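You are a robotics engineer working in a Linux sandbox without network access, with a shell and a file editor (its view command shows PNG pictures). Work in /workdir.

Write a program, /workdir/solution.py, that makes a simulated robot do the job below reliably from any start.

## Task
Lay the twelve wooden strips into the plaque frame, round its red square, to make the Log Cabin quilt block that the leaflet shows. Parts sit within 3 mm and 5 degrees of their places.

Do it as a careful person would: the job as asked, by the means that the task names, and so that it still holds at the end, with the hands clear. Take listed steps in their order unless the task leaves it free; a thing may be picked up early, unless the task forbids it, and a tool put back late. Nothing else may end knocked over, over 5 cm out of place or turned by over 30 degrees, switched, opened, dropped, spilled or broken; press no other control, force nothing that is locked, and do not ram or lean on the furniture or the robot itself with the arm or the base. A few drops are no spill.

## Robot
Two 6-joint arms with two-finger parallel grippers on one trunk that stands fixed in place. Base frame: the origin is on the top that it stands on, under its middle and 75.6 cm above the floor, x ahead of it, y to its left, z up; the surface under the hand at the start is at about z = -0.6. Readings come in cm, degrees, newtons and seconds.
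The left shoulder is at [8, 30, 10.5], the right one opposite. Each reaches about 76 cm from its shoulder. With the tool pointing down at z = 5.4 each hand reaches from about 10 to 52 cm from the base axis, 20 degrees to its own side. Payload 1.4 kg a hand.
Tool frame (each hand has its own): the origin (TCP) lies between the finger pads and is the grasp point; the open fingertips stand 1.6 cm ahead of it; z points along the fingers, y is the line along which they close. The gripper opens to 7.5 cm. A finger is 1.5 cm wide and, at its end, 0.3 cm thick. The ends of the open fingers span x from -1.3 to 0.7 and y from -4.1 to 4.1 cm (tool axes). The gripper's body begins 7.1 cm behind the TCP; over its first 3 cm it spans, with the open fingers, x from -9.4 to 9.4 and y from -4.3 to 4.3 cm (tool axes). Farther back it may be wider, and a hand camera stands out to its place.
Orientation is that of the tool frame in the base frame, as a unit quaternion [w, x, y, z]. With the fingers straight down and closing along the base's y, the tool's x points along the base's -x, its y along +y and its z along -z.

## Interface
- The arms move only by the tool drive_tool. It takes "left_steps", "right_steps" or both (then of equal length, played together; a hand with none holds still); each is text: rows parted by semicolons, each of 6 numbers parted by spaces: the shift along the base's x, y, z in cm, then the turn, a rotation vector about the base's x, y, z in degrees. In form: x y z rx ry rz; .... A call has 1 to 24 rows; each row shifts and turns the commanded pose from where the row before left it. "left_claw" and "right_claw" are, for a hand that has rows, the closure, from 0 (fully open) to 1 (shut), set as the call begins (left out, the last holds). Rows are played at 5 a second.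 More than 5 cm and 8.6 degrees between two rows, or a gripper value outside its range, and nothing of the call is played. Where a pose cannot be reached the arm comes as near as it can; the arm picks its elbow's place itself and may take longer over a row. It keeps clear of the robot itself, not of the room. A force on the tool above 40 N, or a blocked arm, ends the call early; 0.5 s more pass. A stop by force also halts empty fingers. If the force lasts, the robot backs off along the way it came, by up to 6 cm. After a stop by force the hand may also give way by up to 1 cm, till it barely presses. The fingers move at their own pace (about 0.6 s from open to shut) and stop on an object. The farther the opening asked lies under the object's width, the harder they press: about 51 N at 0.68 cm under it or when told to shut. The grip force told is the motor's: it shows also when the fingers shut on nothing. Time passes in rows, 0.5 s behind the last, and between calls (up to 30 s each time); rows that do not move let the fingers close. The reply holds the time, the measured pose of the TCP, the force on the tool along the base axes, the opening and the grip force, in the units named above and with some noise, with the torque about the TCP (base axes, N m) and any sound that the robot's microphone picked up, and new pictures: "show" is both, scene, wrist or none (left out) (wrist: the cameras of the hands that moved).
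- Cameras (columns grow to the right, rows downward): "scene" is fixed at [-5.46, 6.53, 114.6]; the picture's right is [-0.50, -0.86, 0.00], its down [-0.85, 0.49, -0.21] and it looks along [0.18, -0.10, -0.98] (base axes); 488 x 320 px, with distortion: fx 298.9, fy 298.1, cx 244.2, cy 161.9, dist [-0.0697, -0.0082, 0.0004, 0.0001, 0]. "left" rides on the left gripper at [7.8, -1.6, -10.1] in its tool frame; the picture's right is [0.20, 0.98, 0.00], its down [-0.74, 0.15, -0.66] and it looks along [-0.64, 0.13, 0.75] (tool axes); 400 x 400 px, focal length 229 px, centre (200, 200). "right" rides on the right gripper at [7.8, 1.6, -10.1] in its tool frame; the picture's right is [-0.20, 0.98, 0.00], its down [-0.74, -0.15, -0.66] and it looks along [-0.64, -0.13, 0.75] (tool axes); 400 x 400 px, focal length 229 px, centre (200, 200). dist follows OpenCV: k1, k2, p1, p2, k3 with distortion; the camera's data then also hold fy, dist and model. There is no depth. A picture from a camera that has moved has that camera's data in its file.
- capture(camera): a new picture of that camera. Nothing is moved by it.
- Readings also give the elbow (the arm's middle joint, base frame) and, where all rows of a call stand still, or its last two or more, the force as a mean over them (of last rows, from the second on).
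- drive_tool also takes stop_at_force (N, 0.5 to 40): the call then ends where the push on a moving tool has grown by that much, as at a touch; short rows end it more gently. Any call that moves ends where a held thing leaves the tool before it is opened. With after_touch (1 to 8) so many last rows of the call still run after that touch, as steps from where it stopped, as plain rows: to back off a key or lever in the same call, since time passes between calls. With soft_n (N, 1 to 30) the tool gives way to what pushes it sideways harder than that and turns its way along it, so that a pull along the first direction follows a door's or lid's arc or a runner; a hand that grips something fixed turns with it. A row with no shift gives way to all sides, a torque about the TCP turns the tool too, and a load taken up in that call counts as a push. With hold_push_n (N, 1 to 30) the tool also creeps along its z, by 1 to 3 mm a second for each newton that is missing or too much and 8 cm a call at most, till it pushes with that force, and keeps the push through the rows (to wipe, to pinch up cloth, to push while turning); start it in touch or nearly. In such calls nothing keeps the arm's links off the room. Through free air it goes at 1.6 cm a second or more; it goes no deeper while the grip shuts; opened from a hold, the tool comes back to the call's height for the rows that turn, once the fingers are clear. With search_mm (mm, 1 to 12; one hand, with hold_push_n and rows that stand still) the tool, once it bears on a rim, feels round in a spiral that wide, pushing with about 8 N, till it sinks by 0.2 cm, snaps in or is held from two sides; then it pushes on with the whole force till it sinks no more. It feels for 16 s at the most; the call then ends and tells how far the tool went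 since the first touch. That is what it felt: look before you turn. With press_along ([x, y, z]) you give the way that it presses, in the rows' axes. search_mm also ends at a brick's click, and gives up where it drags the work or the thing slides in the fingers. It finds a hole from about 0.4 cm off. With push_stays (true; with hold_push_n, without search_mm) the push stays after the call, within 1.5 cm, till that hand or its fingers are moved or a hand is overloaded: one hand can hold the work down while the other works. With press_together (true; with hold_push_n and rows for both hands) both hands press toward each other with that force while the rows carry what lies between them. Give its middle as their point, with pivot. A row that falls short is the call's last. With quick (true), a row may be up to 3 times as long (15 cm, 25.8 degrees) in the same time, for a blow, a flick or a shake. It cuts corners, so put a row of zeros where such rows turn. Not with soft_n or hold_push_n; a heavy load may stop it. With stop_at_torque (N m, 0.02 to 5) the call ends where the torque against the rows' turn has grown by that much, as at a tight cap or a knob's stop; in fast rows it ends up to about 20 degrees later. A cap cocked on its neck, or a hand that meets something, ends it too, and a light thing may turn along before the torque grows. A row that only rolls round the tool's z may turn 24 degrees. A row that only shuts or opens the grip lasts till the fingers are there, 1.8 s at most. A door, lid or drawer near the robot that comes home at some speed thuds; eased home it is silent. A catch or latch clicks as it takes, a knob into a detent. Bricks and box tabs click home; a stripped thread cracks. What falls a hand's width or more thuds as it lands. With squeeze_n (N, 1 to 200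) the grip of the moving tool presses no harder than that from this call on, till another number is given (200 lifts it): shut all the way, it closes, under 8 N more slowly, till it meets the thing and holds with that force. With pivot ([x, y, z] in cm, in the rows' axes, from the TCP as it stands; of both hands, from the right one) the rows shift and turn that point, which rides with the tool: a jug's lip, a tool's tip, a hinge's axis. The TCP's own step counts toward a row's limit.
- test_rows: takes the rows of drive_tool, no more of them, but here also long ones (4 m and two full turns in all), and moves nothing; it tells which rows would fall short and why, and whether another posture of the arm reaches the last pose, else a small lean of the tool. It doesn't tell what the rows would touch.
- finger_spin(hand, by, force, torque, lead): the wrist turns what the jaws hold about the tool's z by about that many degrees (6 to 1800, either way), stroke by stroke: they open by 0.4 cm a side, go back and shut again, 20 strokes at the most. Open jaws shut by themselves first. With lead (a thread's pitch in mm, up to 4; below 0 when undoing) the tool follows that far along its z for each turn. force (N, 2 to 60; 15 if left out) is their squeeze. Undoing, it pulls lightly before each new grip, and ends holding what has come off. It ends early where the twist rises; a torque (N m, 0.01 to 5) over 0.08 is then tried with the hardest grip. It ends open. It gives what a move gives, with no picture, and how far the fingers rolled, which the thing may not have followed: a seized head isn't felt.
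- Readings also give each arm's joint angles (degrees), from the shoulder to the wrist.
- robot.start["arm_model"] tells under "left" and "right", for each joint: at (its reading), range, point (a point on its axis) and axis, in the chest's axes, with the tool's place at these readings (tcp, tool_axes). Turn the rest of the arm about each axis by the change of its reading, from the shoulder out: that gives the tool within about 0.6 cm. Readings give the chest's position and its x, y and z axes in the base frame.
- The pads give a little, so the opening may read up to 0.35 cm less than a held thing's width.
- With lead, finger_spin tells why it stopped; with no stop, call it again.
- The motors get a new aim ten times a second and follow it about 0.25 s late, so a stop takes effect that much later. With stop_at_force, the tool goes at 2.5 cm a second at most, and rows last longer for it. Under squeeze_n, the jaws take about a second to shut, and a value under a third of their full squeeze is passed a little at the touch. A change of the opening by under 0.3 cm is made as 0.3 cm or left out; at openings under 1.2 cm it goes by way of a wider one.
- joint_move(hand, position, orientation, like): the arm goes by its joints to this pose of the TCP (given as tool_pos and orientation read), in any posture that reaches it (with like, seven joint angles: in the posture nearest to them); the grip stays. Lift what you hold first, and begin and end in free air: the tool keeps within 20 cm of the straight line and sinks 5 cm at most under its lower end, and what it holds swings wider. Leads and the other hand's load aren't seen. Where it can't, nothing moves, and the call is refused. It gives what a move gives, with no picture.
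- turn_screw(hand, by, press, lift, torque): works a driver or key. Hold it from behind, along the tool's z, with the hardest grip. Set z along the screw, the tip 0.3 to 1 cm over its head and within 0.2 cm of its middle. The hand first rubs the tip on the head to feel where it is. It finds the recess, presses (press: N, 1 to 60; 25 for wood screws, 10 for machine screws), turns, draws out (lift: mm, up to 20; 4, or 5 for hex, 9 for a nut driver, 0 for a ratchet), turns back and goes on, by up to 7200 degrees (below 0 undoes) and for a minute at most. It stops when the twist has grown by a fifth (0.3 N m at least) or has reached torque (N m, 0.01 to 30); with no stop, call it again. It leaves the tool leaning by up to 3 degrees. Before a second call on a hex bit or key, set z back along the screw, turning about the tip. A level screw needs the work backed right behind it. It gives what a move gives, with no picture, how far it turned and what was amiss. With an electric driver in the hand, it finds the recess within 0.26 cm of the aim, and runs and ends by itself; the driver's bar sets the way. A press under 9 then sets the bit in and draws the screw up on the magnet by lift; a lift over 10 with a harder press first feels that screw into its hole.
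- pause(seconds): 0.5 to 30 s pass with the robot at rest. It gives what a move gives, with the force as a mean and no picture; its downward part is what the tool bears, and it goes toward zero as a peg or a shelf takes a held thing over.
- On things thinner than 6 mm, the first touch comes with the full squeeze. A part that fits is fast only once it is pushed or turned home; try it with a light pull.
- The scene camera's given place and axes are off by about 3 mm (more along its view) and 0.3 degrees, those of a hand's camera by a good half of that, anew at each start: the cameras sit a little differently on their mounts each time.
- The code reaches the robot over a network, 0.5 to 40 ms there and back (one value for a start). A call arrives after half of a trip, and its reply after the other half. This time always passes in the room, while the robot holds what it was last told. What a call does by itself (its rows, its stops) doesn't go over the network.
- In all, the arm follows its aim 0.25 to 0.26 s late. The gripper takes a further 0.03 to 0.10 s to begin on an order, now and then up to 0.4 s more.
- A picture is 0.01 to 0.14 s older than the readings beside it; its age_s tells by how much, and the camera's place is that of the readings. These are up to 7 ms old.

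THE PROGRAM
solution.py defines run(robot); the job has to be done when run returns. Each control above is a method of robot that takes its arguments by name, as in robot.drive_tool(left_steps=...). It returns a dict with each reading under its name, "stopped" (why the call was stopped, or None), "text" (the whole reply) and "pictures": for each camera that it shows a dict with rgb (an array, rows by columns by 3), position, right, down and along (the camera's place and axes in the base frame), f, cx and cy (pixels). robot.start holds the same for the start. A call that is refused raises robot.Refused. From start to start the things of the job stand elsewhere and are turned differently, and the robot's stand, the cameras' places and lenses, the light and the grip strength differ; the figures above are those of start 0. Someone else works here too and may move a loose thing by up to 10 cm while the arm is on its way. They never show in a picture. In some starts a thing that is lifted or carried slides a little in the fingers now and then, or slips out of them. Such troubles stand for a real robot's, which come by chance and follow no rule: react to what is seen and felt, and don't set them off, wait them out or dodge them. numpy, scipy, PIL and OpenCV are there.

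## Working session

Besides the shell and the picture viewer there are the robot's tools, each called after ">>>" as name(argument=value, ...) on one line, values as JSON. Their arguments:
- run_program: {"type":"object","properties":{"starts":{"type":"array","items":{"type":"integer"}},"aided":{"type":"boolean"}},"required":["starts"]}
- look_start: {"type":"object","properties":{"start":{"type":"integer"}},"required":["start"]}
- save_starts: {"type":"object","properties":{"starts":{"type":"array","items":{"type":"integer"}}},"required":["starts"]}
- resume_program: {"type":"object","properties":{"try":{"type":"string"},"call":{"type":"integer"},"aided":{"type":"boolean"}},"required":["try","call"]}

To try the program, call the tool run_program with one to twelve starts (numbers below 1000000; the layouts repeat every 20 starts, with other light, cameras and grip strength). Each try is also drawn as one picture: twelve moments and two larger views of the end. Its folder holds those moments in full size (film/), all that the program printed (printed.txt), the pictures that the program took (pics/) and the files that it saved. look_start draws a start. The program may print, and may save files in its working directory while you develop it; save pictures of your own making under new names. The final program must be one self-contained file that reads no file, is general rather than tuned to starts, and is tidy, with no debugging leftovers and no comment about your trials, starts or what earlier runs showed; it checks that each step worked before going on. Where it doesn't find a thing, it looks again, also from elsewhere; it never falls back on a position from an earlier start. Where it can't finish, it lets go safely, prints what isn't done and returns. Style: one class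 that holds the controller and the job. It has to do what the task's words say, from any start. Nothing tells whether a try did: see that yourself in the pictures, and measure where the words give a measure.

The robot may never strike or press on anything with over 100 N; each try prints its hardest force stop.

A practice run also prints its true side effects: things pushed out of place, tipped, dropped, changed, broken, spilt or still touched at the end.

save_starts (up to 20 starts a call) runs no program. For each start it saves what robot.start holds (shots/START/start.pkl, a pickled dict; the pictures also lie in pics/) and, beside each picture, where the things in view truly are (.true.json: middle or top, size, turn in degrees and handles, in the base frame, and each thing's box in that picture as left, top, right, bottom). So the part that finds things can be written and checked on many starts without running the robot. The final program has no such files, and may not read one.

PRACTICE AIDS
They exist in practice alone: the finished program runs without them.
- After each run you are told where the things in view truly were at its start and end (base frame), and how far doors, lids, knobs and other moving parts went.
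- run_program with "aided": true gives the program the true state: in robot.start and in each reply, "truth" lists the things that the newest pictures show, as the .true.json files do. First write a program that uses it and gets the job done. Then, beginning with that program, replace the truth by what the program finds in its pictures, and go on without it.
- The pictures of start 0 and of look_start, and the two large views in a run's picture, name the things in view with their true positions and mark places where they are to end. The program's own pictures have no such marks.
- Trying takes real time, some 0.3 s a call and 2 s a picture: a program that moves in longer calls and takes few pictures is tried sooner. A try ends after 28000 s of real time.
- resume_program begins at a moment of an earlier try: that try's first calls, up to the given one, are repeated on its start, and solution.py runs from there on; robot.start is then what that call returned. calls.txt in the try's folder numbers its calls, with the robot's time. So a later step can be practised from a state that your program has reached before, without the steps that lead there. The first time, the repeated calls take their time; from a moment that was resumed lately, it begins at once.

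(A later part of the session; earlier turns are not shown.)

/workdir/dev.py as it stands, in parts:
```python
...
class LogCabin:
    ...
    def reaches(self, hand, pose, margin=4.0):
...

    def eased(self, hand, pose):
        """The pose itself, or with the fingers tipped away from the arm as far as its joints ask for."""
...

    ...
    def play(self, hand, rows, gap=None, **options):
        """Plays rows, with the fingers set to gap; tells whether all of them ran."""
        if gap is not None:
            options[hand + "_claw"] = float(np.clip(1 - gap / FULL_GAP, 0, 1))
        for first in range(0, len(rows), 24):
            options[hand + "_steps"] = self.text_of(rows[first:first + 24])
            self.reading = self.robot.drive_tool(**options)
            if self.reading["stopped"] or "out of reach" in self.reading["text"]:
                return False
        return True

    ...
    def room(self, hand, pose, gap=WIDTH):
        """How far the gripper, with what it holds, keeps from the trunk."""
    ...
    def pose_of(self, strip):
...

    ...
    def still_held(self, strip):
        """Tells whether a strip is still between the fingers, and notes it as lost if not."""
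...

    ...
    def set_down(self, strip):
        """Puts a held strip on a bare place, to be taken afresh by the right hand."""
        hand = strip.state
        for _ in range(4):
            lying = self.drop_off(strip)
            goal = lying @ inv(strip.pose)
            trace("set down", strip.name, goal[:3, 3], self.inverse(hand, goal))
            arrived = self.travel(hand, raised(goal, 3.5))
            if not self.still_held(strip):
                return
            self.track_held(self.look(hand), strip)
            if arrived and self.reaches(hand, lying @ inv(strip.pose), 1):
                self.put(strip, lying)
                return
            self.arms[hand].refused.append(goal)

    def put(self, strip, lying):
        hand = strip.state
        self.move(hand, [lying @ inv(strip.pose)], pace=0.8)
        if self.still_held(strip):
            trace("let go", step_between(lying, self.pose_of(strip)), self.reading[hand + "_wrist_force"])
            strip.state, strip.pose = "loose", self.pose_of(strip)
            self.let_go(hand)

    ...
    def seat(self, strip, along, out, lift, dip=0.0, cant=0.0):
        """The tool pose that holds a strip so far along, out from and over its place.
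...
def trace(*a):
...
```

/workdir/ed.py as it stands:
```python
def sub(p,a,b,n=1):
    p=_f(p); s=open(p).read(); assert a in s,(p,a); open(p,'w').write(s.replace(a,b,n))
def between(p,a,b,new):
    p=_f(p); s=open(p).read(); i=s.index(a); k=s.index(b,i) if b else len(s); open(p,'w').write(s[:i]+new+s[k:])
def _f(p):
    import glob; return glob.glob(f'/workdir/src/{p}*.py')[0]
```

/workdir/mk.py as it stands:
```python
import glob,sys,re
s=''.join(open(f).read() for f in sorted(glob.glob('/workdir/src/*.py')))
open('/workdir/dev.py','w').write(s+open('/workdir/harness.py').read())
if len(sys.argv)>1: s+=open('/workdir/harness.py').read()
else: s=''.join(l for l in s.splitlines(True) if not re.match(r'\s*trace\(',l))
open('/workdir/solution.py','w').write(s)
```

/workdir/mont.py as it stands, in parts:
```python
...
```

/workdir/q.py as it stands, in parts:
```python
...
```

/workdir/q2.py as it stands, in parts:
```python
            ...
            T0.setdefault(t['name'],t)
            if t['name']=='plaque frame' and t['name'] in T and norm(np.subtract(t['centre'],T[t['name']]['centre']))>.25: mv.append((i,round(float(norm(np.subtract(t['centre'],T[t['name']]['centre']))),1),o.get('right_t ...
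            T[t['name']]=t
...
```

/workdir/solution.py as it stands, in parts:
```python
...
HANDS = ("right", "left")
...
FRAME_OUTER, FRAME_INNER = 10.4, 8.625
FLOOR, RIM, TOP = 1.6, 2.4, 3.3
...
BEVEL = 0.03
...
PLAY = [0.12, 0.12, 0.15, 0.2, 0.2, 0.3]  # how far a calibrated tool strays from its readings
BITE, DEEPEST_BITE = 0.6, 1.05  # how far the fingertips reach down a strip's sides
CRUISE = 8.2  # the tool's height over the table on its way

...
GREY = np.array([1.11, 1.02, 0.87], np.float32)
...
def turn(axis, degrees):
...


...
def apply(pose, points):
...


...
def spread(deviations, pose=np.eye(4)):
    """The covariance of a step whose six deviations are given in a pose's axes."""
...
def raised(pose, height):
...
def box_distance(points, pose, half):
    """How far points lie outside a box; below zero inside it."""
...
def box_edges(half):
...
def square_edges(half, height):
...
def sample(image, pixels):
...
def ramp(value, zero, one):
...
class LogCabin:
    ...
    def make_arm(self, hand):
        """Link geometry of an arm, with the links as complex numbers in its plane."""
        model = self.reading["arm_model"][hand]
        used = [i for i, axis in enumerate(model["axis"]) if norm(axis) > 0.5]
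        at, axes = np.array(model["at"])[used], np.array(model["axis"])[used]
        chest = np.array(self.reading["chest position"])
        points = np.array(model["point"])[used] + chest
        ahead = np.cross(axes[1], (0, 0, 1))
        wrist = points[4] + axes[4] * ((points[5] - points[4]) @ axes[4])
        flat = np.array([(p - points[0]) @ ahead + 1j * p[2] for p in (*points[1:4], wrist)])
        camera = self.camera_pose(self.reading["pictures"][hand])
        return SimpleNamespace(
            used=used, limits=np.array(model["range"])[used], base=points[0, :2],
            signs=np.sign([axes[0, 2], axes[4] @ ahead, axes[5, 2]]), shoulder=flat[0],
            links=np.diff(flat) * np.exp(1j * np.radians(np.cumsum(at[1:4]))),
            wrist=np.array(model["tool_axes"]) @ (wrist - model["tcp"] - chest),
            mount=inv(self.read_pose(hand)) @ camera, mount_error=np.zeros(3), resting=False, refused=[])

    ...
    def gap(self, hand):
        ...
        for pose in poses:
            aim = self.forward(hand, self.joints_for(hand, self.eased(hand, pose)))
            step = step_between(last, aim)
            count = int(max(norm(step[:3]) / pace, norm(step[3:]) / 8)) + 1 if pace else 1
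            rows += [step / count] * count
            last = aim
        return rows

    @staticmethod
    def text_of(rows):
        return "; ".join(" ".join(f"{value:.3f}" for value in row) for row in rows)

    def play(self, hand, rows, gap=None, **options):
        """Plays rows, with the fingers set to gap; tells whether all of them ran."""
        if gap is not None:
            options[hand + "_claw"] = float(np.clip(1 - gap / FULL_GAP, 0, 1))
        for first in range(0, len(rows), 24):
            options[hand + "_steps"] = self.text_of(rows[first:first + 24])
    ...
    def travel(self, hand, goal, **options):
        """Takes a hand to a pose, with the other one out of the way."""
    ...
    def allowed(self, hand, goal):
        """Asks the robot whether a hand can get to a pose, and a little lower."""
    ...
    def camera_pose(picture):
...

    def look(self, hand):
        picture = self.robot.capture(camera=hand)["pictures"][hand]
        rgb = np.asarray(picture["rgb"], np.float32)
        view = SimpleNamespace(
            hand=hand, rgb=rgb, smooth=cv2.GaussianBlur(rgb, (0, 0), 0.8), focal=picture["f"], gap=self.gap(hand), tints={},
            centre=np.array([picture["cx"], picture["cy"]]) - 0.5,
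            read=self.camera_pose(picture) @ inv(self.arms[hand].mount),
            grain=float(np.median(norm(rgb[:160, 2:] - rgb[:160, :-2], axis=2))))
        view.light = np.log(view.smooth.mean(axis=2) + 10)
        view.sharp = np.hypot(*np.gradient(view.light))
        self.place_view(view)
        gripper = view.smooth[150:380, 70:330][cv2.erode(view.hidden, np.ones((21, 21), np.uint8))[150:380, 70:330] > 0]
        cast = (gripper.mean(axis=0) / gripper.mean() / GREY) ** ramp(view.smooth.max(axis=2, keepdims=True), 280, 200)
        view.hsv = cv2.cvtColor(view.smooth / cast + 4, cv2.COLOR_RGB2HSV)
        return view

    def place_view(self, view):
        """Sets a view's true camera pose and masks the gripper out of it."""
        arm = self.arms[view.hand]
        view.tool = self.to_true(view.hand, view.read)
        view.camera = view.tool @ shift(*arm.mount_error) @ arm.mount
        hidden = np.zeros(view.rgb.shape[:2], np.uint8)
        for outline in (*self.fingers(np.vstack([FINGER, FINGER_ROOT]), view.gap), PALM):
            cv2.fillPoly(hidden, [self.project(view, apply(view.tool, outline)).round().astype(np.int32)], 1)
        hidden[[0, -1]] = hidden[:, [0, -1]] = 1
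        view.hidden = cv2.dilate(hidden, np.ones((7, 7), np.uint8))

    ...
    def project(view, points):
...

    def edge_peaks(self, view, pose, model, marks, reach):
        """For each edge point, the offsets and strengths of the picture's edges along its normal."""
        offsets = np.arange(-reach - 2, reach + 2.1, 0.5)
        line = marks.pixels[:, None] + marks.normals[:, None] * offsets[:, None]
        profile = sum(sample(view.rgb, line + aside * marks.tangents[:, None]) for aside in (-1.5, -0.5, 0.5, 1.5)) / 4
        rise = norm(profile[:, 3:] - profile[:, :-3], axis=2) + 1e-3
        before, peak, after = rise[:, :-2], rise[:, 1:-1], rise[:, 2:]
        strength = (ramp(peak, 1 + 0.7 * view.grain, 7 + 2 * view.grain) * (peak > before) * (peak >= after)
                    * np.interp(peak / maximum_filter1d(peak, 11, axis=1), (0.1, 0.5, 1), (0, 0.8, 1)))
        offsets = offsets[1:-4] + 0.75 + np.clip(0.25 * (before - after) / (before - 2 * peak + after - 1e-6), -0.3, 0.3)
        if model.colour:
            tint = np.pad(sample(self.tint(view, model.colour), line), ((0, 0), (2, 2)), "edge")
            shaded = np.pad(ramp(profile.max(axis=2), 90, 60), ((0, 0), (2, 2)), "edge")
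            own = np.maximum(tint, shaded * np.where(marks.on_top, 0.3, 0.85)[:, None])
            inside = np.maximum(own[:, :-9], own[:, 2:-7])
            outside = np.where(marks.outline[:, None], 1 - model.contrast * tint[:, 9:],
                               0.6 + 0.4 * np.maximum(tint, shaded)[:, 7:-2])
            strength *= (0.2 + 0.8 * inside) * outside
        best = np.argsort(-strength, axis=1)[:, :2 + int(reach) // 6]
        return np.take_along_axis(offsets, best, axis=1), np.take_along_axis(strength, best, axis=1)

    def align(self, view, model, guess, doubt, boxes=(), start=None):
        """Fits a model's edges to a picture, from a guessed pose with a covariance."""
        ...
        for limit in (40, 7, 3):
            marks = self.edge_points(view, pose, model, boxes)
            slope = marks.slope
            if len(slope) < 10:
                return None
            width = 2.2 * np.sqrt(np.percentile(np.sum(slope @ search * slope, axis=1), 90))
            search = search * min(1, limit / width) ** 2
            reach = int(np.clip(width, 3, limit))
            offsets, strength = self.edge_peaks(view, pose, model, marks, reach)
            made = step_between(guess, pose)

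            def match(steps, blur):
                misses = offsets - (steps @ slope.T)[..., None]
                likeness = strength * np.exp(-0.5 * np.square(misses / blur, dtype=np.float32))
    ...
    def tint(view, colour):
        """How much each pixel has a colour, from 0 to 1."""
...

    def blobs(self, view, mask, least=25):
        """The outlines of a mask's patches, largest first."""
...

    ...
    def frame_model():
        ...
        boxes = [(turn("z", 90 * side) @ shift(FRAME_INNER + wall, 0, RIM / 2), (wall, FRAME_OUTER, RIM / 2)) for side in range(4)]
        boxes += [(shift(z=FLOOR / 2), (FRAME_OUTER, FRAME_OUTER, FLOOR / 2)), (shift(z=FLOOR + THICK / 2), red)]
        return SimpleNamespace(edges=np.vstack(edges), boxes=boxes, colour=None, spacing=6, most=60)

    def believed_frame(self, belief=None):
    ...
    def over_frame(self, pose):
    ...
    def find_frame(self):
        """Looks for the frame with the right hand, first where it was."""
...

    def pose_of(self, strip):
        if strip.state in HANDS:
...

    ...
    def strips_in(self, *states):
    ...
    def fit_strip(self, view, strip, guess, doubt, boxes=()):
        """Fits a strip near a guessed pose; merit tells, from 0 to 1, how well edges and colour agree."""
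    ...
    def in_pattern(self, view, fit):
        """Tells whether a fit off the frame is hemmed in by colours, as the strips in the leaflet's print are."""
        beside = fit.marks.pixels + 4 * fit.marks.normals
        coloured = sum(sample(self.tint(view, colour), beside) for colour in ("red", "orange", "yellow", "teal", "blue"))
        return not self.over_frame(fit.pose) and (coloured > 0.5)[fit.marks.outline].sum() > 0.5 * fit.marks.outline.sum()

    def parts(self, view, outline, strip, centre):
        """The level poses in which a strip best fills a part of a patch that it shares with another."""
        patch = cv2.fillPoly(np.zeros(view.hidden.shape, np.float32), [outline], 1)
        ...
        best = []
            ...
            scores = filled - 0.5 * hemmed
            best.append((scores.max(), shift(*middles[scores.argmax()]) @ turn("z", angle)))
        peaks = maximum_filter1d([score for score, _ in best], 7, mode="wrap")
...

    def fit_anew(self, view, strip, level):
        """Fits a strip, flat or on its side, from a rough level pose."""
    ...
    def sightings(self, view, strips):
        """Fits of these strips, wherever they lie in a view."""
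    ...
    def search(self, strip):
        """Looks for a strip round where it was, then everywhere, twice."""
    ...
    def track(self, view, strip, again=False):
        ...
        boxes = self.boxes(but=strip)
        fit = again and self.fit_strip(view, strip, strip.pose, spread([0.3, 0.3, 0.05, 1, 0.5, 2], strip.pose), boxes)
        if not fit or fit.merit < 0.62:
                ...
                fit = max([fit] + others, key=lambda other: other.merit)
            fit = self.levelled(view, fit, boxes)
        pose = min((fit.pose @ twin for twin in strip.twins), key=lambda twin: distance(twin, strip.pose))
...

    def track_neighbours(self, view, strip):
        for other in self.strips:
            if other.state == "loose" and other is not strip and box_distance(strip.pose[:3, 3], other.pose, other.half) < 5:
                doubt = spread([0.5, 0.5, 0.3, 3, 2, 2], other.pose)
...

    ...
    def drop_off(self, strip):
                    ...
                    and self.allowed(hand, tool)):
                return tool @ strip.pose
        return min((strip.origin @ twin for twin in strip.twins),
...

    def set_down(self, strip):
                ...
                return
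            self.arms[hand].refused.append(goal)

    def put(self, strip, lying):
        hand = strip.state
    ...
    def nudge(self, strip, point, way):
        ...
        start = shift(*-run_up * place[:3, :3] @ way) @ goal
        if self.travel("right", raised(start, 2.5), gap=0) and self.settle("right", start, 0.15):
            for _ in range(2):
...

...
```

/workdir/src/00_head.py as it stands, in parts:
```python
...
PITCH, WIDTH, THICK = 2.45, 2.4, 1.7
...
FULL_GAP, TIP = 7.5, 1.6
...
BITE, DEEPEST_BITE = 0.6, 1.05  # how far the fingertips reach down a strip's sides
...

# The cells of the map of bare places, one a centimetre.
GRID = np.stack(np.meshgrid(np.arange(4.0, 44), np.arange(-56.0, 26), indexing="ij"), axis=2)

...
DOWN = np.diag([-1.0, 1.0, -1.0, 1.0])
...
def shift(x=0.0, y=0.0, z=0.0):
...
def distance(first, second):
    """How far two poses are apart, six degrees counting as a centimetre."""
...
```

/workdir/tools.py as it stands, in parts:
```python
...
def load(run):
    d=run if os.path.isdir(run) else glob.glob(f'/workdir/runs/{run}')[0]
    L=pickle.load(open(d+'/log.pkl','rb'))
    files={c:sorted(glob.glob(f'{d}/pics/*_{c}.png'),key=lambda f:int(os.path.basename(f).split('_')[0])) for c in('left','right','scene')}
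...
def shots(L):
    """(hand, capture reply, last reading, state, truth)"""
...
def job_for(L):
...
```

```bash
cd /workdir; grep -l "leant\|blocked" runs/*/trace.txt; grep -h "set down" runs/01[0-5]*/trace.txt | sed 's/[][]/ /g' | awk '{r=($14<55||$14>125)?"roll":"flat"; x=int($7/3)*3; c[r" "x]++} END{for(k in c)print k,c[k]}' | sort -k1,1 -k2n | tr '\n' ';'; ls runs/015_start80/film; python3 - <<'E'
import glob,cv2,numpy as np,os
F=sorted(glob.glob('/workdir/runs/015_start80/pics/*_right.png'),key=lambda f:int(os.path.basename(f).split('_')[0]))
from tools import *
L=load('015_start80'); S=shots(L)
cv2.imwrite('v/a.png',np.hstack([S[53].rgb,S[54].rgb,S[55].rgb])[...,::-1])
for i in (131,133): print(L[i][2]['text'])
E
```

```text
runs/008_start11/trace.txt
runs/015_start80/trace.txt
flat 9 12;flat 12 25;flat 15 48;flat 18 30;flat 21 17;flat 24 3;flat 27 2;flat 30 2;flat 33 1;flat 36 1;flat 39 3;roll 9 1;roll 12 11;roll 15 3;roll 18 2;roll 21 1;roll 36 1;00_0s.png
01_34s.png
02_72s.png
03_125s.png
04_184s.png
05_262s.png
06_360s.png
07_500s.png
08_652s.png
09_808s.png
10_945s.png
11_1065s.png
time_s: 209.7
left_tool_pos: [25.43, 41.94, 12.18]
left_orientation: [0.006, -0.276, 0.961, -0.01]
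left_wrist_force: [0.1, -1.1, -0.8]
left_torque: [-0.02, -0.03, 0.05]
left_finger_gap: 0.0
left_grasp_force: 35.2
left_joint angles: [-32.4, -0.4, 0.0, 105.7, 74.3, 88.7, -0.4]
left_elbow: [7.49, 31.0, 36.9]
right_tool_pos: [39.88, -16.2, 6.92]
right_orientation: [0.029, -0.03, 0.911, 0.41]
right_wrist_force: [-1.2, 0.3, 1.4]
right_torque: [-0.02, -0.03, 0.0]
right_finger_gap: 1.58
right_grasp_force: 50.9
right_joint angles: [2.2, 25.8, 0.0, 97.9, 51.3, 41.6, 0.6]
right_elbow: [19.48, -29.51, 34.27]
right joints allow a turn about the tool's z of: [120.0, -120.0]
the right forearm leant on something, up to 5 N
chest position: [0.01, -0.0, 10.5]
chest axes: [[1.0, 0.0, 0.0001], [0.0, 1.0, 0.0], [-0.0001, 0.0, 1.0]]
time_s: 210.8
left_tool_pos: [25.45, 41.91, 12.18]
left_orientation: [0.007, -0.276, 0.961, -0.01]
left_wrist_force: [-0.3, 0.0, 0.2]
left_torque: [-0.01, 0.01, -0.03]
left_finger_gap: 0.0
left_grasp_force: 35.9
left_joint angles: [-32.3, -0.5, 0.0, 105.7, 74.3, 88.7, -0.4]
left_elbow: [7.49, 31.0, 36.9]
right_tool_pos: [40.08, -16.18, 6.62]
right_orientation: [0.033, -0.034, 0.911, 0.41]
right_wrist_force: [-0.4, -0.2, 0.0]
right_torque: [0.0, -0.04, -0.02]
right_finger_gap: 1.58
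right_grasp_force: 50.8
right_joint angles: [2.2, 26.2, 0.0, 98.1, 50.5, 41.6, 0.3]
right_elbow: [19.59, -29.5, 34.2]
right joints allow a turn about the tool's z of: [120.0, -120.0]
the right forearm leant on something, up to 16 N
chest position: [0.01, -0.0, 10.5]
chest axes: [[1.0, 0.0, 0.0], [0.0, 1.0, 0.0], [0.0, 0.0, 1.0]]
stops so far: 1
stopped in row 3 (right hand): the arm was blocked (forearm on something outside); the commanded pose is now the measured one
```

View /workdir/v/a.png

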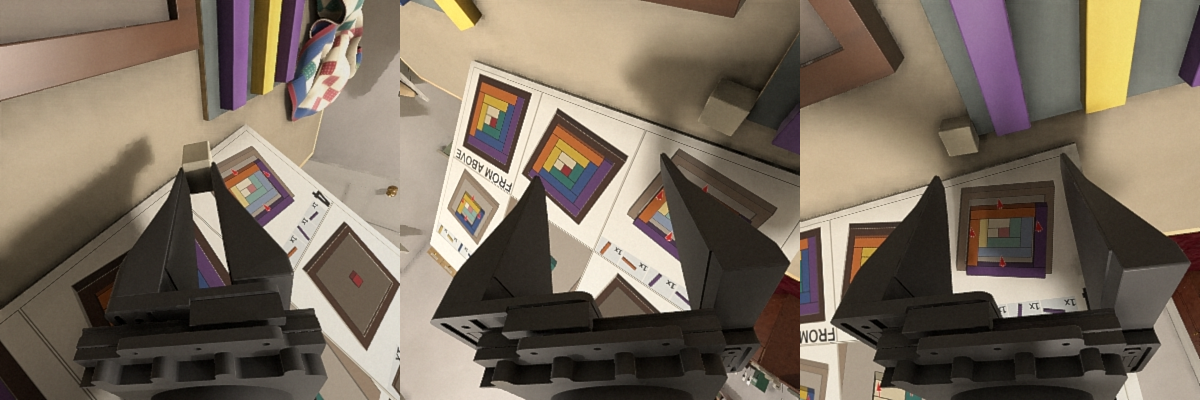

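```bash
cd /workdir && python3 - <<'E'
from ed import *
sub('00','''# The cells of the map of bare places, one a centimetre.
GRID = np.stack(np.meshgrid(np.arange(4.0, 44)''','''# The cells of the map of bare places, one a centimetre; it ends well before the leaflet.
GRID = np.stack(np.meshgrid(np.arange(4.0, 37)''')
sub('50','''                self.put(strip, lying)
                return
''','''                self.put(strip, lying)
            if strip.state != hand:
                return
''')
sub('50','''    def put(self, strip, lying):
''','''    def put(self, strip, lying):
        """Lowers a held strip to a pose and lets go of it, unless the arm is stopped well above that."""
''')
sub('50','''        if self.still_held(strip):
            trace("let go"''','''        if self.still_held(strip) and self.pose_of(strip)[2, 3] < lying[2, 3] + 1.5:
            trace("let go"''')
sub('10','''self.reading["stopped"] or "out of reach" in self.reading["text"]:''','''self.reading["stopped"] or any(words in self.reading["text"] for words in ("out of reach", "leant on")):''')
E
export OMP_NUM_THREADS=1 OPENBLAS_NUM_THREADS=1; python3 mk.py; grep -h "let go" runs/01[0-5]*/trace.txt | sed 's/[][]/ /g' | awk '{print $7}' | sort -n | tail -4 | tr '\n' ' '; cat > reach.py <<'E'
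from tools import *; import dev; from dev import *
import pickle
for d in sorted(glob.glob('runs/0[01][0-9]*')):
    if not os.path.exists(d+'/log.pkl') or d[5:8]<'007': continue
    c=[t['centre'] for n,k,o,st in pickle.load(open(d+'/log.pkl','rb')) for t in o.get('truth',[]) if t['name']=='plaque frame']
    if c and norm(np.subtract(c[0],c[-1]))>1: print(d,c[0],c[-1])
L=load('015_start82'); j=job_for(L); print(j.arms['right'].base)
for x in range(14,46,2):
    row=''
    for y in range(-28,2,2):
        j.frame=shift(x,y,-.6); bad=0
        for s in j.strips:
            ok=False
            for tw in s.twins:
                s.pose=inv(shift(z=THICK/2-BITE+TIP)@DOWN)@tw
                tool=j.seat(s,0,0,1); e=j.eased('right',tool)
                ok|=tool[2,2]<-.88 and j.reaches('right',e,2) and distance(tool,e)<.9 and j.room('right',tool)>0
            bad+=not ok
        row+=' %s'%(bad or '.')
    print(x,row)
E
python3 reach.py
```

```text
0.8 1.11 2.36 4.46 runs/011_start4 [36.9, -12.0, 1.0] [28.1, -13.2, 1.0]
runs/014_start61 [24.2, -11.9, 1.5] [23.5, -14.2, 1.5]
runs/014_start63 [27.0, -16.0, 1.1] [31.5, -18.2, 1.1]
runs/015_start82 [34.0, -15.3, 1.5] [29.4, -14.1, 1.5]
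[  6.01 -29.99]
14  9 7 6 6 6 5 4 2 . . . . . . 1
16  8 7 6 5 5 5 3 1 . . . . . . .
18  7 6 5 4 4 4 2 . . . . . . . .
20  5 5 4 3 3 2 1 . . . . . . . .
22  1 1 1 . . . . . . . . . . . .
24  1 . . . . . . . . . . . . . .
26  . . . . . . . . . . . . . . .
28  . . . . . . . . . . . . . . .
30  . . . . . . . . . . . . . . .
32  . . . . . . . . . . . . . . .
34  . . . . . . . . . . . . . . .
36  . . . . . . . . . . . . . . .
38  . . . . . . . . . . . . . . 1
40  . . . . . . . . . . . . . 1 2
42  . . . . . . . . . . . . 1 3 4
44  . . . . . . . . . . . . 2 4 6
```

```bash
cd /workdir && grep -H -B4 "let go" runs/01[0-5]*/trace.txt | sed 's/  */ /g' | grep -B4 "let go.* 2.36 " | cut -c1-230; awk 'length>120{print FILENAME": "FNR": "length}' solution.py | wc -l; grep -n '.\{121,\}' src/*.py | grep -v 'trace(' | cut -c1-200; python3 -m pyflakes solution.py 2>&1 | head
```

```text
runs/015_start82/trace.txt-[c128 p52] held short cream 1 0.87 0.92 31 [-0.11 -0. 0.16 0.01 1.01 -0. ] [-0.1 -0. 1.91] 1.60
runs/015_start82/trace.txt-[c128 p52] STEP short cream right
runs/015_start82/trace.txt-[c129 p52] set down short cream [ 17.89 -14. 2.36] [ 77.22 23.72 116.9 73.28 130.47 54.97]
runs/015_start82/trace.txt-[c131 p53] held short cream 0.15 0.83 0.83 35 [-0.01 0.02 0.01 0.03 -0.07 0.03] [-0.11 0.02 1.92] 1.60
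runs/015_start82/trace.txt:[c132 p53] let go [ 0.3 -0.35 2.36 -3.09 -0.88 2.62] [-2.3, 2.8, 10.3]
22
src/20_see.py:14:            hand=hand, rgb=rgb, smooth=cv2.GaussianBlur(rgb, (0, 0), 0.8), focal=picture["f"], gap=self.gap(hand), tints={},
src/20_see.py:86:        marks = dict(pixels=pixels, normals=normals, tangents=tangents, slope=slope, edge=edge, outline=outline, on_top=on_top)
src/20_see.py:102:        offsets = offsets[1:-4] + 0.75 + np.clip(0.25 * (before - after) / (before - 2 * peak + after - 1e-6), -0.3, 0.3)
src/30_frame.py:30:        edges = [square_edges(FRAME_OUTER, RIM), square_edges(FRAME_INNER, RIM), square_edges(FRAME_INNER, FLOOR + BEVEL),
src/30_frame.py:32:        boxes = [(turn("z", 90 * side) @ shift(FRAME_INNER + wall, 0, RIM / 2), (wall, FRAME_OUTER, RIM / 2)) for side in range(4)]
src/30_frame.py:60:            fit = self.align(view, model, self.believed_frame(), 2 * (slope @ self.doubt @ slope.T + spread(PLAY)), boxes)
src/40_strips.py:13:        twins = [turn("z", twist) @ turn("x", roll) for twist in range(0, 360, 180 if cells > 1 else 90) for roll in (0, 180)]
src/40_strips.py:15:        return SimpleNamespace(name=name, colour=colour, cells=cells, half=half, place=place, twins=twins, rim_ends=rim_ends,
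src/40_strips.py:89:        coloured = sum(sample(self.tint(view, colour), beside) for colour in ("red", "orange", "yellow", "teal", "blue"))
src/40_strips.py:90:        return not self.over_frame(fit.pose) and (coloured > 0.5)[fit.marks.outline].sum() > 0.5 * fit.marks.outline.sum()
src/40_strips.py:105:            filled, hemmed = (sample(patch, self.project(view, middles[:, None] + apply(turn("z", angle), points))).mean(axis=1)
src/40_strips.py:138:                    fits += [self.fit_anew(view, strips[0], level) for level in self.parts(view, outline, strips[0], centre)]
src/40_strips.py:212:            fit = self.fit_strip(view, strip, strip.pose, spread([0.5, 0.5, 0.3, 8, 1 + 8 / strip.cells, 4], strip.pose), boxes)
src/40_strips.py:214:                others = [other for other in self.sightings(view, [strip]) if other.strip is strip and other.merit > 0.7]
src/40_strips.py:227:            if other.state == "loose" and other is not strip and box_distance(strip.pose[:3, 3], other.pose, other.half) < 5:
src/50_carry.py:13:        for quarter, pitch, lean, part in product(range(4), (0, 10, 20, 30, 40, -10, -20), (0, 12, -12), (0, 0.5, -0.5)):
src/50_carry.py:20:            hands = [hand for hand in HANDS if all(self.reaches(hand, raised(tool, height), margin) for height in (0, 2))]
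src/50_carry.py:34:                    hand=hand, tool=tool, width=width, opening=opening, wide=np.clip(width + 2 * room - 3, opening, FULL_GAP),
src/50_carry.py:142:            if (any(self.reaches("right", raised(retake, 5), 10) and self.room("right", retake) > 3 for retake in retakes)
src/60_lay.py:97:        face = SimpleNamespace(**{**vars(strip), "edges": strip.edges[(strip.edges[..., 2] > 0).all(axis=1)], "contrast": 0.0})
src/60_lay.py:104:            free = max((self.fit_strip(view, strip, guess, doubt, boxes) for guess in guesses), key=lambda fit: fit.merit)
src/60_lay.py:157:        goal = next((pose for pose in poses if self.reaches("right", pose, 3) and self.room("right", pose, 0) > 0.5), None)
python3.13: No module named pyflakes
```

```bash
cd /workdir && python3 - <<'E'
from tools import *
L=pickle.load(open('runs/015_start82/log.pkl','rb'))
for i in (130,132,133): print(L[i][1], [l for l in L[i][2]['text'].split('\n') if not l.startswith(('left','chest'))])
E
grep -h "let go" runs/01[45]*/trace.txt | sed 's/[][,]/ /g' | awk '{print $7"/"$13}' | sort -n | tail -8 | tr '\n' ' '
```

```text
{'right_steps': '-0.010 -0.003 2.722 -0.000 0.000 -0.000; -1.837 1.093 -0.051 -2.316 1.378 -1.053; -1.837 1.093 -0.051 -2.316 1.378 -1.053; -1.837 1.093 -0.051 -2.316 1.378 -1.053; -2.760 1.024 -0.085 -3.950 0.729 -1.275; -2.760 1.024 -0.085 -3.950 0.729 -1.275; -2.623 0.446 -0.090 -4.077 -0.654 -0.844; -2.623 0.446 -0.090 -4.077 -0.654 -0.844; -2.361 -0.062 -0.089 -3.847 -1.983 -0.294; -2.361 -0.062 -0.089 -3.847 -1.983 -0.294; -1.998 -0.470 -0.083 -3.283 -3.155 0.359; -1.998 -0.470 -0.083 -3.283 -3.155 0.359; -1.567 -0.753 -0.073 -2.438 -4.077 1.098; -1.567 -0.753 -0.073 -2.438 -4.077 1.098; -1.108 -0.895 -0.060 -1.392 -4.674 1.898; -1.108 -0.895 -0.060 -1.392 -4.674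 1.898; 0.003 0.013 -2.068 -0.000 -0.000 0.000; 0.000 0.000 0.000 0.000 0.000 0.000'} ['time_s: 196.5', 'right_tool_pos: [17.45, -14.15, 5.74]', 'right_orientation: [0.204, -0.214, 0.886, -0.359]', 'right_wrist_force: [0.4, -1.0, -0.5]', 'right_torque: [0.01, 0.06, 0.01]', 'right_finger_gap: 1.6', 'right_grasp_force: 51.0', 'right_joint angles: [76.5, 17.0, 0.0, 114.8, 80.3, 128.9, 61.1]', 'right_elbow: [8.31, -20.5, 35.69]', "right joints allow a turn about the tool's z of: [50.0, -120.0]"]
{'right_steps': '0.008 0.012 -0.793 -0.056 -0.009 -0.044; 0.008 0.012 -0.793 -0.056 -0.009 -0.044; 0.008 0.012 -0.793 -0.056 -0.009 -0.044; 0.008 0.012 -0.793 -0.056 -0.009 -0.044; 0.008 0.012 -0.793 -0.056 -0.009 -0.044; 0.000 0.000 0.000 0.000 0.000 0.000'} ['time_s: 198.2', 'right_tool_pos: [17.71, -14.52, 4.01]', 'right_orientation: [0.212, -0.235, 0.868, -0.382]', 'right_wrist_force: [-2.3, 2.8, 10.3]', 'right_torque: [-0.07, -0.13, 0.05]', 'right_finger_gap: 1.6', 'right_grasp_force: 50.8', 'right_joint angles: [77.4, 20.6, 0.0, 116.9, 77.3, 131.1, 60.5]', 'right_elbow: [8.49, -19.02, 35.2]', "right joints allow a turn about the tool's z of: [50.0, -90.0]"]
{'squeeze_n': 3, 'right_claw': 1.0, 'right_steps': '0.000 0.000 0.000 0.000 0.000 0.000; 0.000 0.000 0.000 0.000 0.000 0.000; 0.000 0.000 0.000 0.000 0.000 0.000'} ['time_s: 199.3', 'right_tool_pos: [17.91, -15.19, 3.6]', 'right_orientation: [0.21, -0.239, 0.862, -0.395]', 'right_wrist_force: [-0.5, -0.1, 4.2]', 'right_mean force: [-1.01, 1.16, 6.72]', 'right_torque: [-0.12, -0.04, 0.06]', 'right_finger_gap: 1.68', 'right_grasp_force: 4.4', 'right_joint angles: [76.9, 21.5, 0.0, 118.1, 76.8, 131.9, 60.4]', 'right_elbow: [8.61, -18.6, 35.08]', "right joints allow a turn about the tool's z of: [50.0, -90.0]"]
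0.58/1.5 0.6/1.4 0.63/4.3 0.75/4.9 0.8/3.1 1.11/10.0 2.36/10.3 4.46/0.0 
```

```bash
cd /workdir && python3 - <<'E'
from ed import *
sub('50','''            self.arms[hand].refused.append(goal)
''','''            self.arms[hand].refused.append(goal)
            self.find_frame()
''')
between('20','    def look(self','    def place_view','''    def look(self, hand):
        """Takes a picture; the grey of the gripper in it tells the light's colour cast."""
        picture = self.robot.capture(camera=hand)["pictures"][hand]
        rgb = np.asarray(picture["rgb"], np.float32)
        view = SimpleNamespace(
            hand=hand, gap=self.gap(hand), rgb=rgb, smooth=cv2.GaussianBlur(rgb, (0, 0), 0.8), tints={},
            focal=picture["f"], centre=np.array([picture["cx"], picture["cy"]]) - 0.5,
            read=self.camera_pose(picture) @ inv(self.arms[hand].mount),
            grain=float(np.median(norm(rgb[:160, 2:] - rgb[:160, :-2], axis=2))))
        view.light = np.log(view.smooth.mean(axis=2) + 10)
        view.sharp = np.hypot(*np.gradient(view.light))
        self.place_view(view)
        window = np.s_[150:380, 70:330]
        gripper = view.smooth[window][cv2.erode(view.hidden, np.ones((21, 21), np.uint8))[window] > 0]
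        cast = (gripper.mean(axis=0) / gripper.mean() / GREY) ** ramp(view.smooth.max(axis=2, keepdims=True), 280, 200)
        view.hsv = cv2.cvtColor(view.smooth / cast + 4, cv2.COLOR_RGB2HSV)
        return view

''')
sub('20','''slope=slope, edge=edge, outline=outline, on_top=on_top)''','''slope=slope,
                     edge=edge, outline=outline, on_top=on_top)''')
sub('20','''        offsets = offsets[1:-4] + 0.75 + np.clip(0.25 * (before - after) / (before - 2 * peak + after - 1e-6), -0.3, 0.3)
''','''        summit = 0.25 * (before - after) / (before - 2 * peak + after - 1e-6)
        offsets = offsets[1:-4] + 0.75 + np.clip(summit, -0.3, 0.3)
''')
between('30','        edges = [square_edges(FRAME_OUTER','        boxes += [(shift(z=FLOOR / 2)','''        edges = [square_edges(FRAME_OUTER, RIM), square_edges(FRAME_INNER, RIM),
                 square_edges(FRAME_INNER, FLOOR + BEVEL), box_edges(red) + (0, 0, FLOOR + THICK / 2)]
        boxes = [(turn("z", 90 * side) @ shift(FRAME_INNER + wall, 0, RIM / 2), (wall, FRAME_OUTER, RIM / 2))
                 for side in range(4)]
''')
sub('30','''            fit = self.align(view, model, self.believed_frame(), 2 * (slope @ self.doubt @ slope.T + spread(PLAY)), boxes)
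''','''            doubt = 2 * (slope @ self.doubt @ slope.T + spread(PLAY))
            fit = self.align(view, model, self.believed_frame(), doubt, boxes)
''')
between('40','        twins = [','    def pose_of','''        twists = range(0, 360, 180 if cells > 1 else 90)
        return SimpleNamespace(
            name=name, colour=colour, cells=cells, half=half, place=place, ring=np.dot(middle, outward),
            twins=[turn("z", twist) @ turn("x", roll) for twist in twists for roll in (0, 180)],
            rim_ends=[end for end in (-1, 1) if end * place[:3, 3] @ place[:3, 0] + half[0] > FRAME_INNER - 1],
            edges=box_edges(half), boxes=[(np.eye(4), half)], spacing=3, most=20,
            contrast={"cream": 0.0, "yellow": 0.3}.get(colour, 0.6),
            state="lost", pose=None, origin=None, clues=[], steps=0, checked=False)

''')
between('40','        beside = fit.marks.pixels','    def parts','''        beside = fit.marks.pixels + 4 * fit.marks.normals
        tints = [sample(self.tint(view, colour), beside) for colour in ("red", "orange", "yellow", "teal", "blue")]
        coloured = sum(tints)[fit.marks.outline] > 0.5
        return not self.over_frame(fit.pose) and coloured.sum() > len(coloured) / 2

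''')
between('40','            filled, hemmed =','            best.append','''            probes = [middles[:, None] + apply(turn("z", angle), points)
                      for points in (inside * (strip.half - 0.4), around * (strip.half + 0.8))]
            filled, hemmed = (sample(patch, self.project(view, points)).mean(axis=1) for points in probes)
            scores = filled - 0.5 * hemmed
''')
sub('40','''                    fits += [self.fit_anew(view, strips[0], level) for level in self.parts(view, outline, strips[0], centre)]
''','''                    fits += [self.fit_anew(view, strips[0], level)
                             for level in self.parts(view, outline, strips[0], centre)]
''')
between('40','        fit = again and self.fit_strip','            fit = self.levelled','''        narrow = spread([0.3, 0.3, 0.05, 1, 0.5, 2], strip.pose)
        wide = spread([0.5, 0.5, 0.3, 8, 1 + 8 / strip.cells, 4], strip.pose)
        fit = self.fit_strip(view, strip, strip.pose, narrow, boxes) if again else None
        if fit is None or fit.merit < 0.62:
            fit = self.fit_strip(view, strip, strip.pose, wide, boxes)
            if fit.merit < 0.8:
                others = [other for other in self.sightings(view, [strip]) if other.strip is strip]
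                fit = max([fit] + [other for other in others if other.merit > 0.7], key=lambda other: other.merit)
''')
sub('40','''        for other in self.strips:
            if other.state == "loose" and other is not strip and box''','''        for other in self.strips_in("loose"):
            if other is not strip and box''')
sub('50','''        for quarter, pitch, lean, part in product(range(4), (0, 10, 20, 30, 40, -10, -20), (0, 12, -12), (0, 0.5, -0.5)):
''','''        for quarter, pitch, lean, part in product(range(4), PITCHES, (0, 12, -12), (0, 0.5, -0.5)):
''')
sub('00','''CRUISE =''','''PITCHES = (0, 10, 20, 30, 40, -10, -20)  # how it may tip along a strip that it takes
CRUISE =''')
sub('50','''            hands = [hand for hand in HANDS if all(self.reaches(hand, raised(tool, height), margin) for height in (0, 2))]
''','''            hands = [hand for hand in HANDS
                     if self.reaches(hand, tool, margin) and self.reaches(hand, raised(tool, 2), margin)]
''')
sub('50','''opening=opening, wide=np.clip(''','''opening=opening,
                    wide=np.clip(''')
between('50','            if (any(self.reaches("right", raised(retake','                return tool @ strip.pose','''            handy = any(self.reaches("right", raised(retake, 5), 10) and self.room("right", retake) > 3
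                        for retake in retakes)
            if handy and self.allowed(hand, tool):
''')
sub('60','''        face = SimpleNamespace(**{**vars(strip), "edges": strip.edges[(strip.edges[..., 2] > 0).all(axis=1)], "contrast": 0.0})
''','''        upper = strip.edges[(strip.edges[..., 2] > 0).all(axis=1)]
        face = SimpleNamespace(**{**vars(strip), "edges": upper, "contrast": 0.0})
''')
sub('60','''            free = max((self.fit_strip(view, strip, guess, doubt, boxes) for guess in guesses), key=lambda fit: fit.merit)
''','''            others = [self.fit_strip(view, strip, guess, doubt, boxes) for guess in guesses]
            free = max(others, key=lambda other: other.merit)
''')
between('60','        goal = next((pose for pose in poses if self.reaches("right", pose, 3)','        if self.travel("right", raised(start','''        poses = [pose for pose in poses if self.reaches("right", pose, 3) and self.room("right", pose, 0) > 0.5]
        entry = apply(place, tips - run_up * way)
        trace("NUDGE", strip.name, point, way, run_up, len(poses), min(box_distance(entry, *box) for box in self.boxes(but=strip)))
        if not poses or any(box_distance(entry, *box) < 0 for box in self.boxes(but=strip)):
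            return
        goal = poses[0]
        start = shift(*-run_up * place[:3, :3] @ way) @ goal
''')
E
python3 mk.py; python3 -m py_compile solution.py; grep -n '.\{121,\}' solution.py; python3 - <<'E'
import ast,re
s=open('/workdir/solution.py').read(); t=ast.parse(s)
names={}
for n in ast.walk(t):
    if isinstance(n,ast.FunctionDef) and len(re.findall(r'\b'+n.name+r'\b',s))<2: print('unused def',n.name)
    if isinstance(n,ast.FunctionDef):
        st={x.id for x in ast.walk(n) if isinstance(x,ast.Name) and isinstance(x.ctx,ast.Store)}|{a.arg for a in n.args.args}
        ld={x.id for x in ast.walk(n) if isinstance(x,ast.Name) and isinstance(x.ctx,ast.Load)}
        if st-ld-{'_'}: print(n.name,st-ld-{'_'})
    if isinstance(n,ast.Call) and getattr(n.func,'id','') in('SimpleNamespace','dict'):
        for k in n.keywords:
            if k.arg and not re.search(r'\.'+k.arg+r'\b',s): print('unused field',k.arg)
for m in set(re.findall(r'\b[A-Z][A-Z_]{2,}\b',s)):
    if len(re.findall(r'\b'+m+r'\b',s))<2: print('const',m)
E
```

```text
unused def run
unused def __init__
edge_peaks {'pose'}
blobs {'self'}
unused field used
const MORPH_OPEN
const CHAIN_APPROX_NONE
const BORDER_REPLICATE
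const RETR_EXTERNAL
const INTER_LINEAR
```

```bash
cd /workdir && python3 - <<'E'
from ed import *
sub('20','def edge_peaks(self, view, pose, model','def edge_peaks(self, view, model')
sub('20','self.edge_peaks(view, pose, model','self.edge_peaks(view, model')
sub('20','    def blobs(self, view, mask, least=25):','    @staticmethod\n    def blobs(view, mask, least):')
sub('10','used=used, limits','limits')
E
grep -n "blobs(" src/*.py | cut -c1-150; python3 mk.py; python3 -m py_compile solution.py; grep -n "trace\|truth\|open(" solution.py; rm -rf src_017; cp -r src src_017; OMP_NUM_THREADS=1 python3 q.py | head -4
```

```text
src/20_see.py:171:    def blobs(view, mask, least):
src/30_frame.py:86:        for outline in self.blobs(view, self.tint(view, "red") > 0.5, 120)[:4]:
src/40_strips.py:45:            return self.blobs(view, coloured, 80)
src/40_strips.py:49:                 for outline in self.blobs(view, coloured & (view.light > level), 80) if len(outline) < 500]
655:            lean = np.sqrt(np.trace(slope @ self.doubt @ slope.T)) * 0.7 + 0.5
1146:        return step_between(np.eye(4), max((off @ twin for twin in strip.twins), key=np.trace))
014_start63 {'name': 'long blue strip', 'centre': [31.2, -14.8, 3.9], 'size': [12.2, 2.4, 1.7], 'yaw': 87.0, 'tilt': 90, 'foot_top_z': [2.7, 5.1]}
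197 0.2s 0.74 0.74 86 2 [ 31.25 -14.76   4.08] 87 90
198 0.2s 0.79 0.79 74 2 [ 31.37 -14.88   3.96] 87 90
200 0.3s 0.45 0.73 62 2 [ 31.42 -14.62   3.98] 86 90
```

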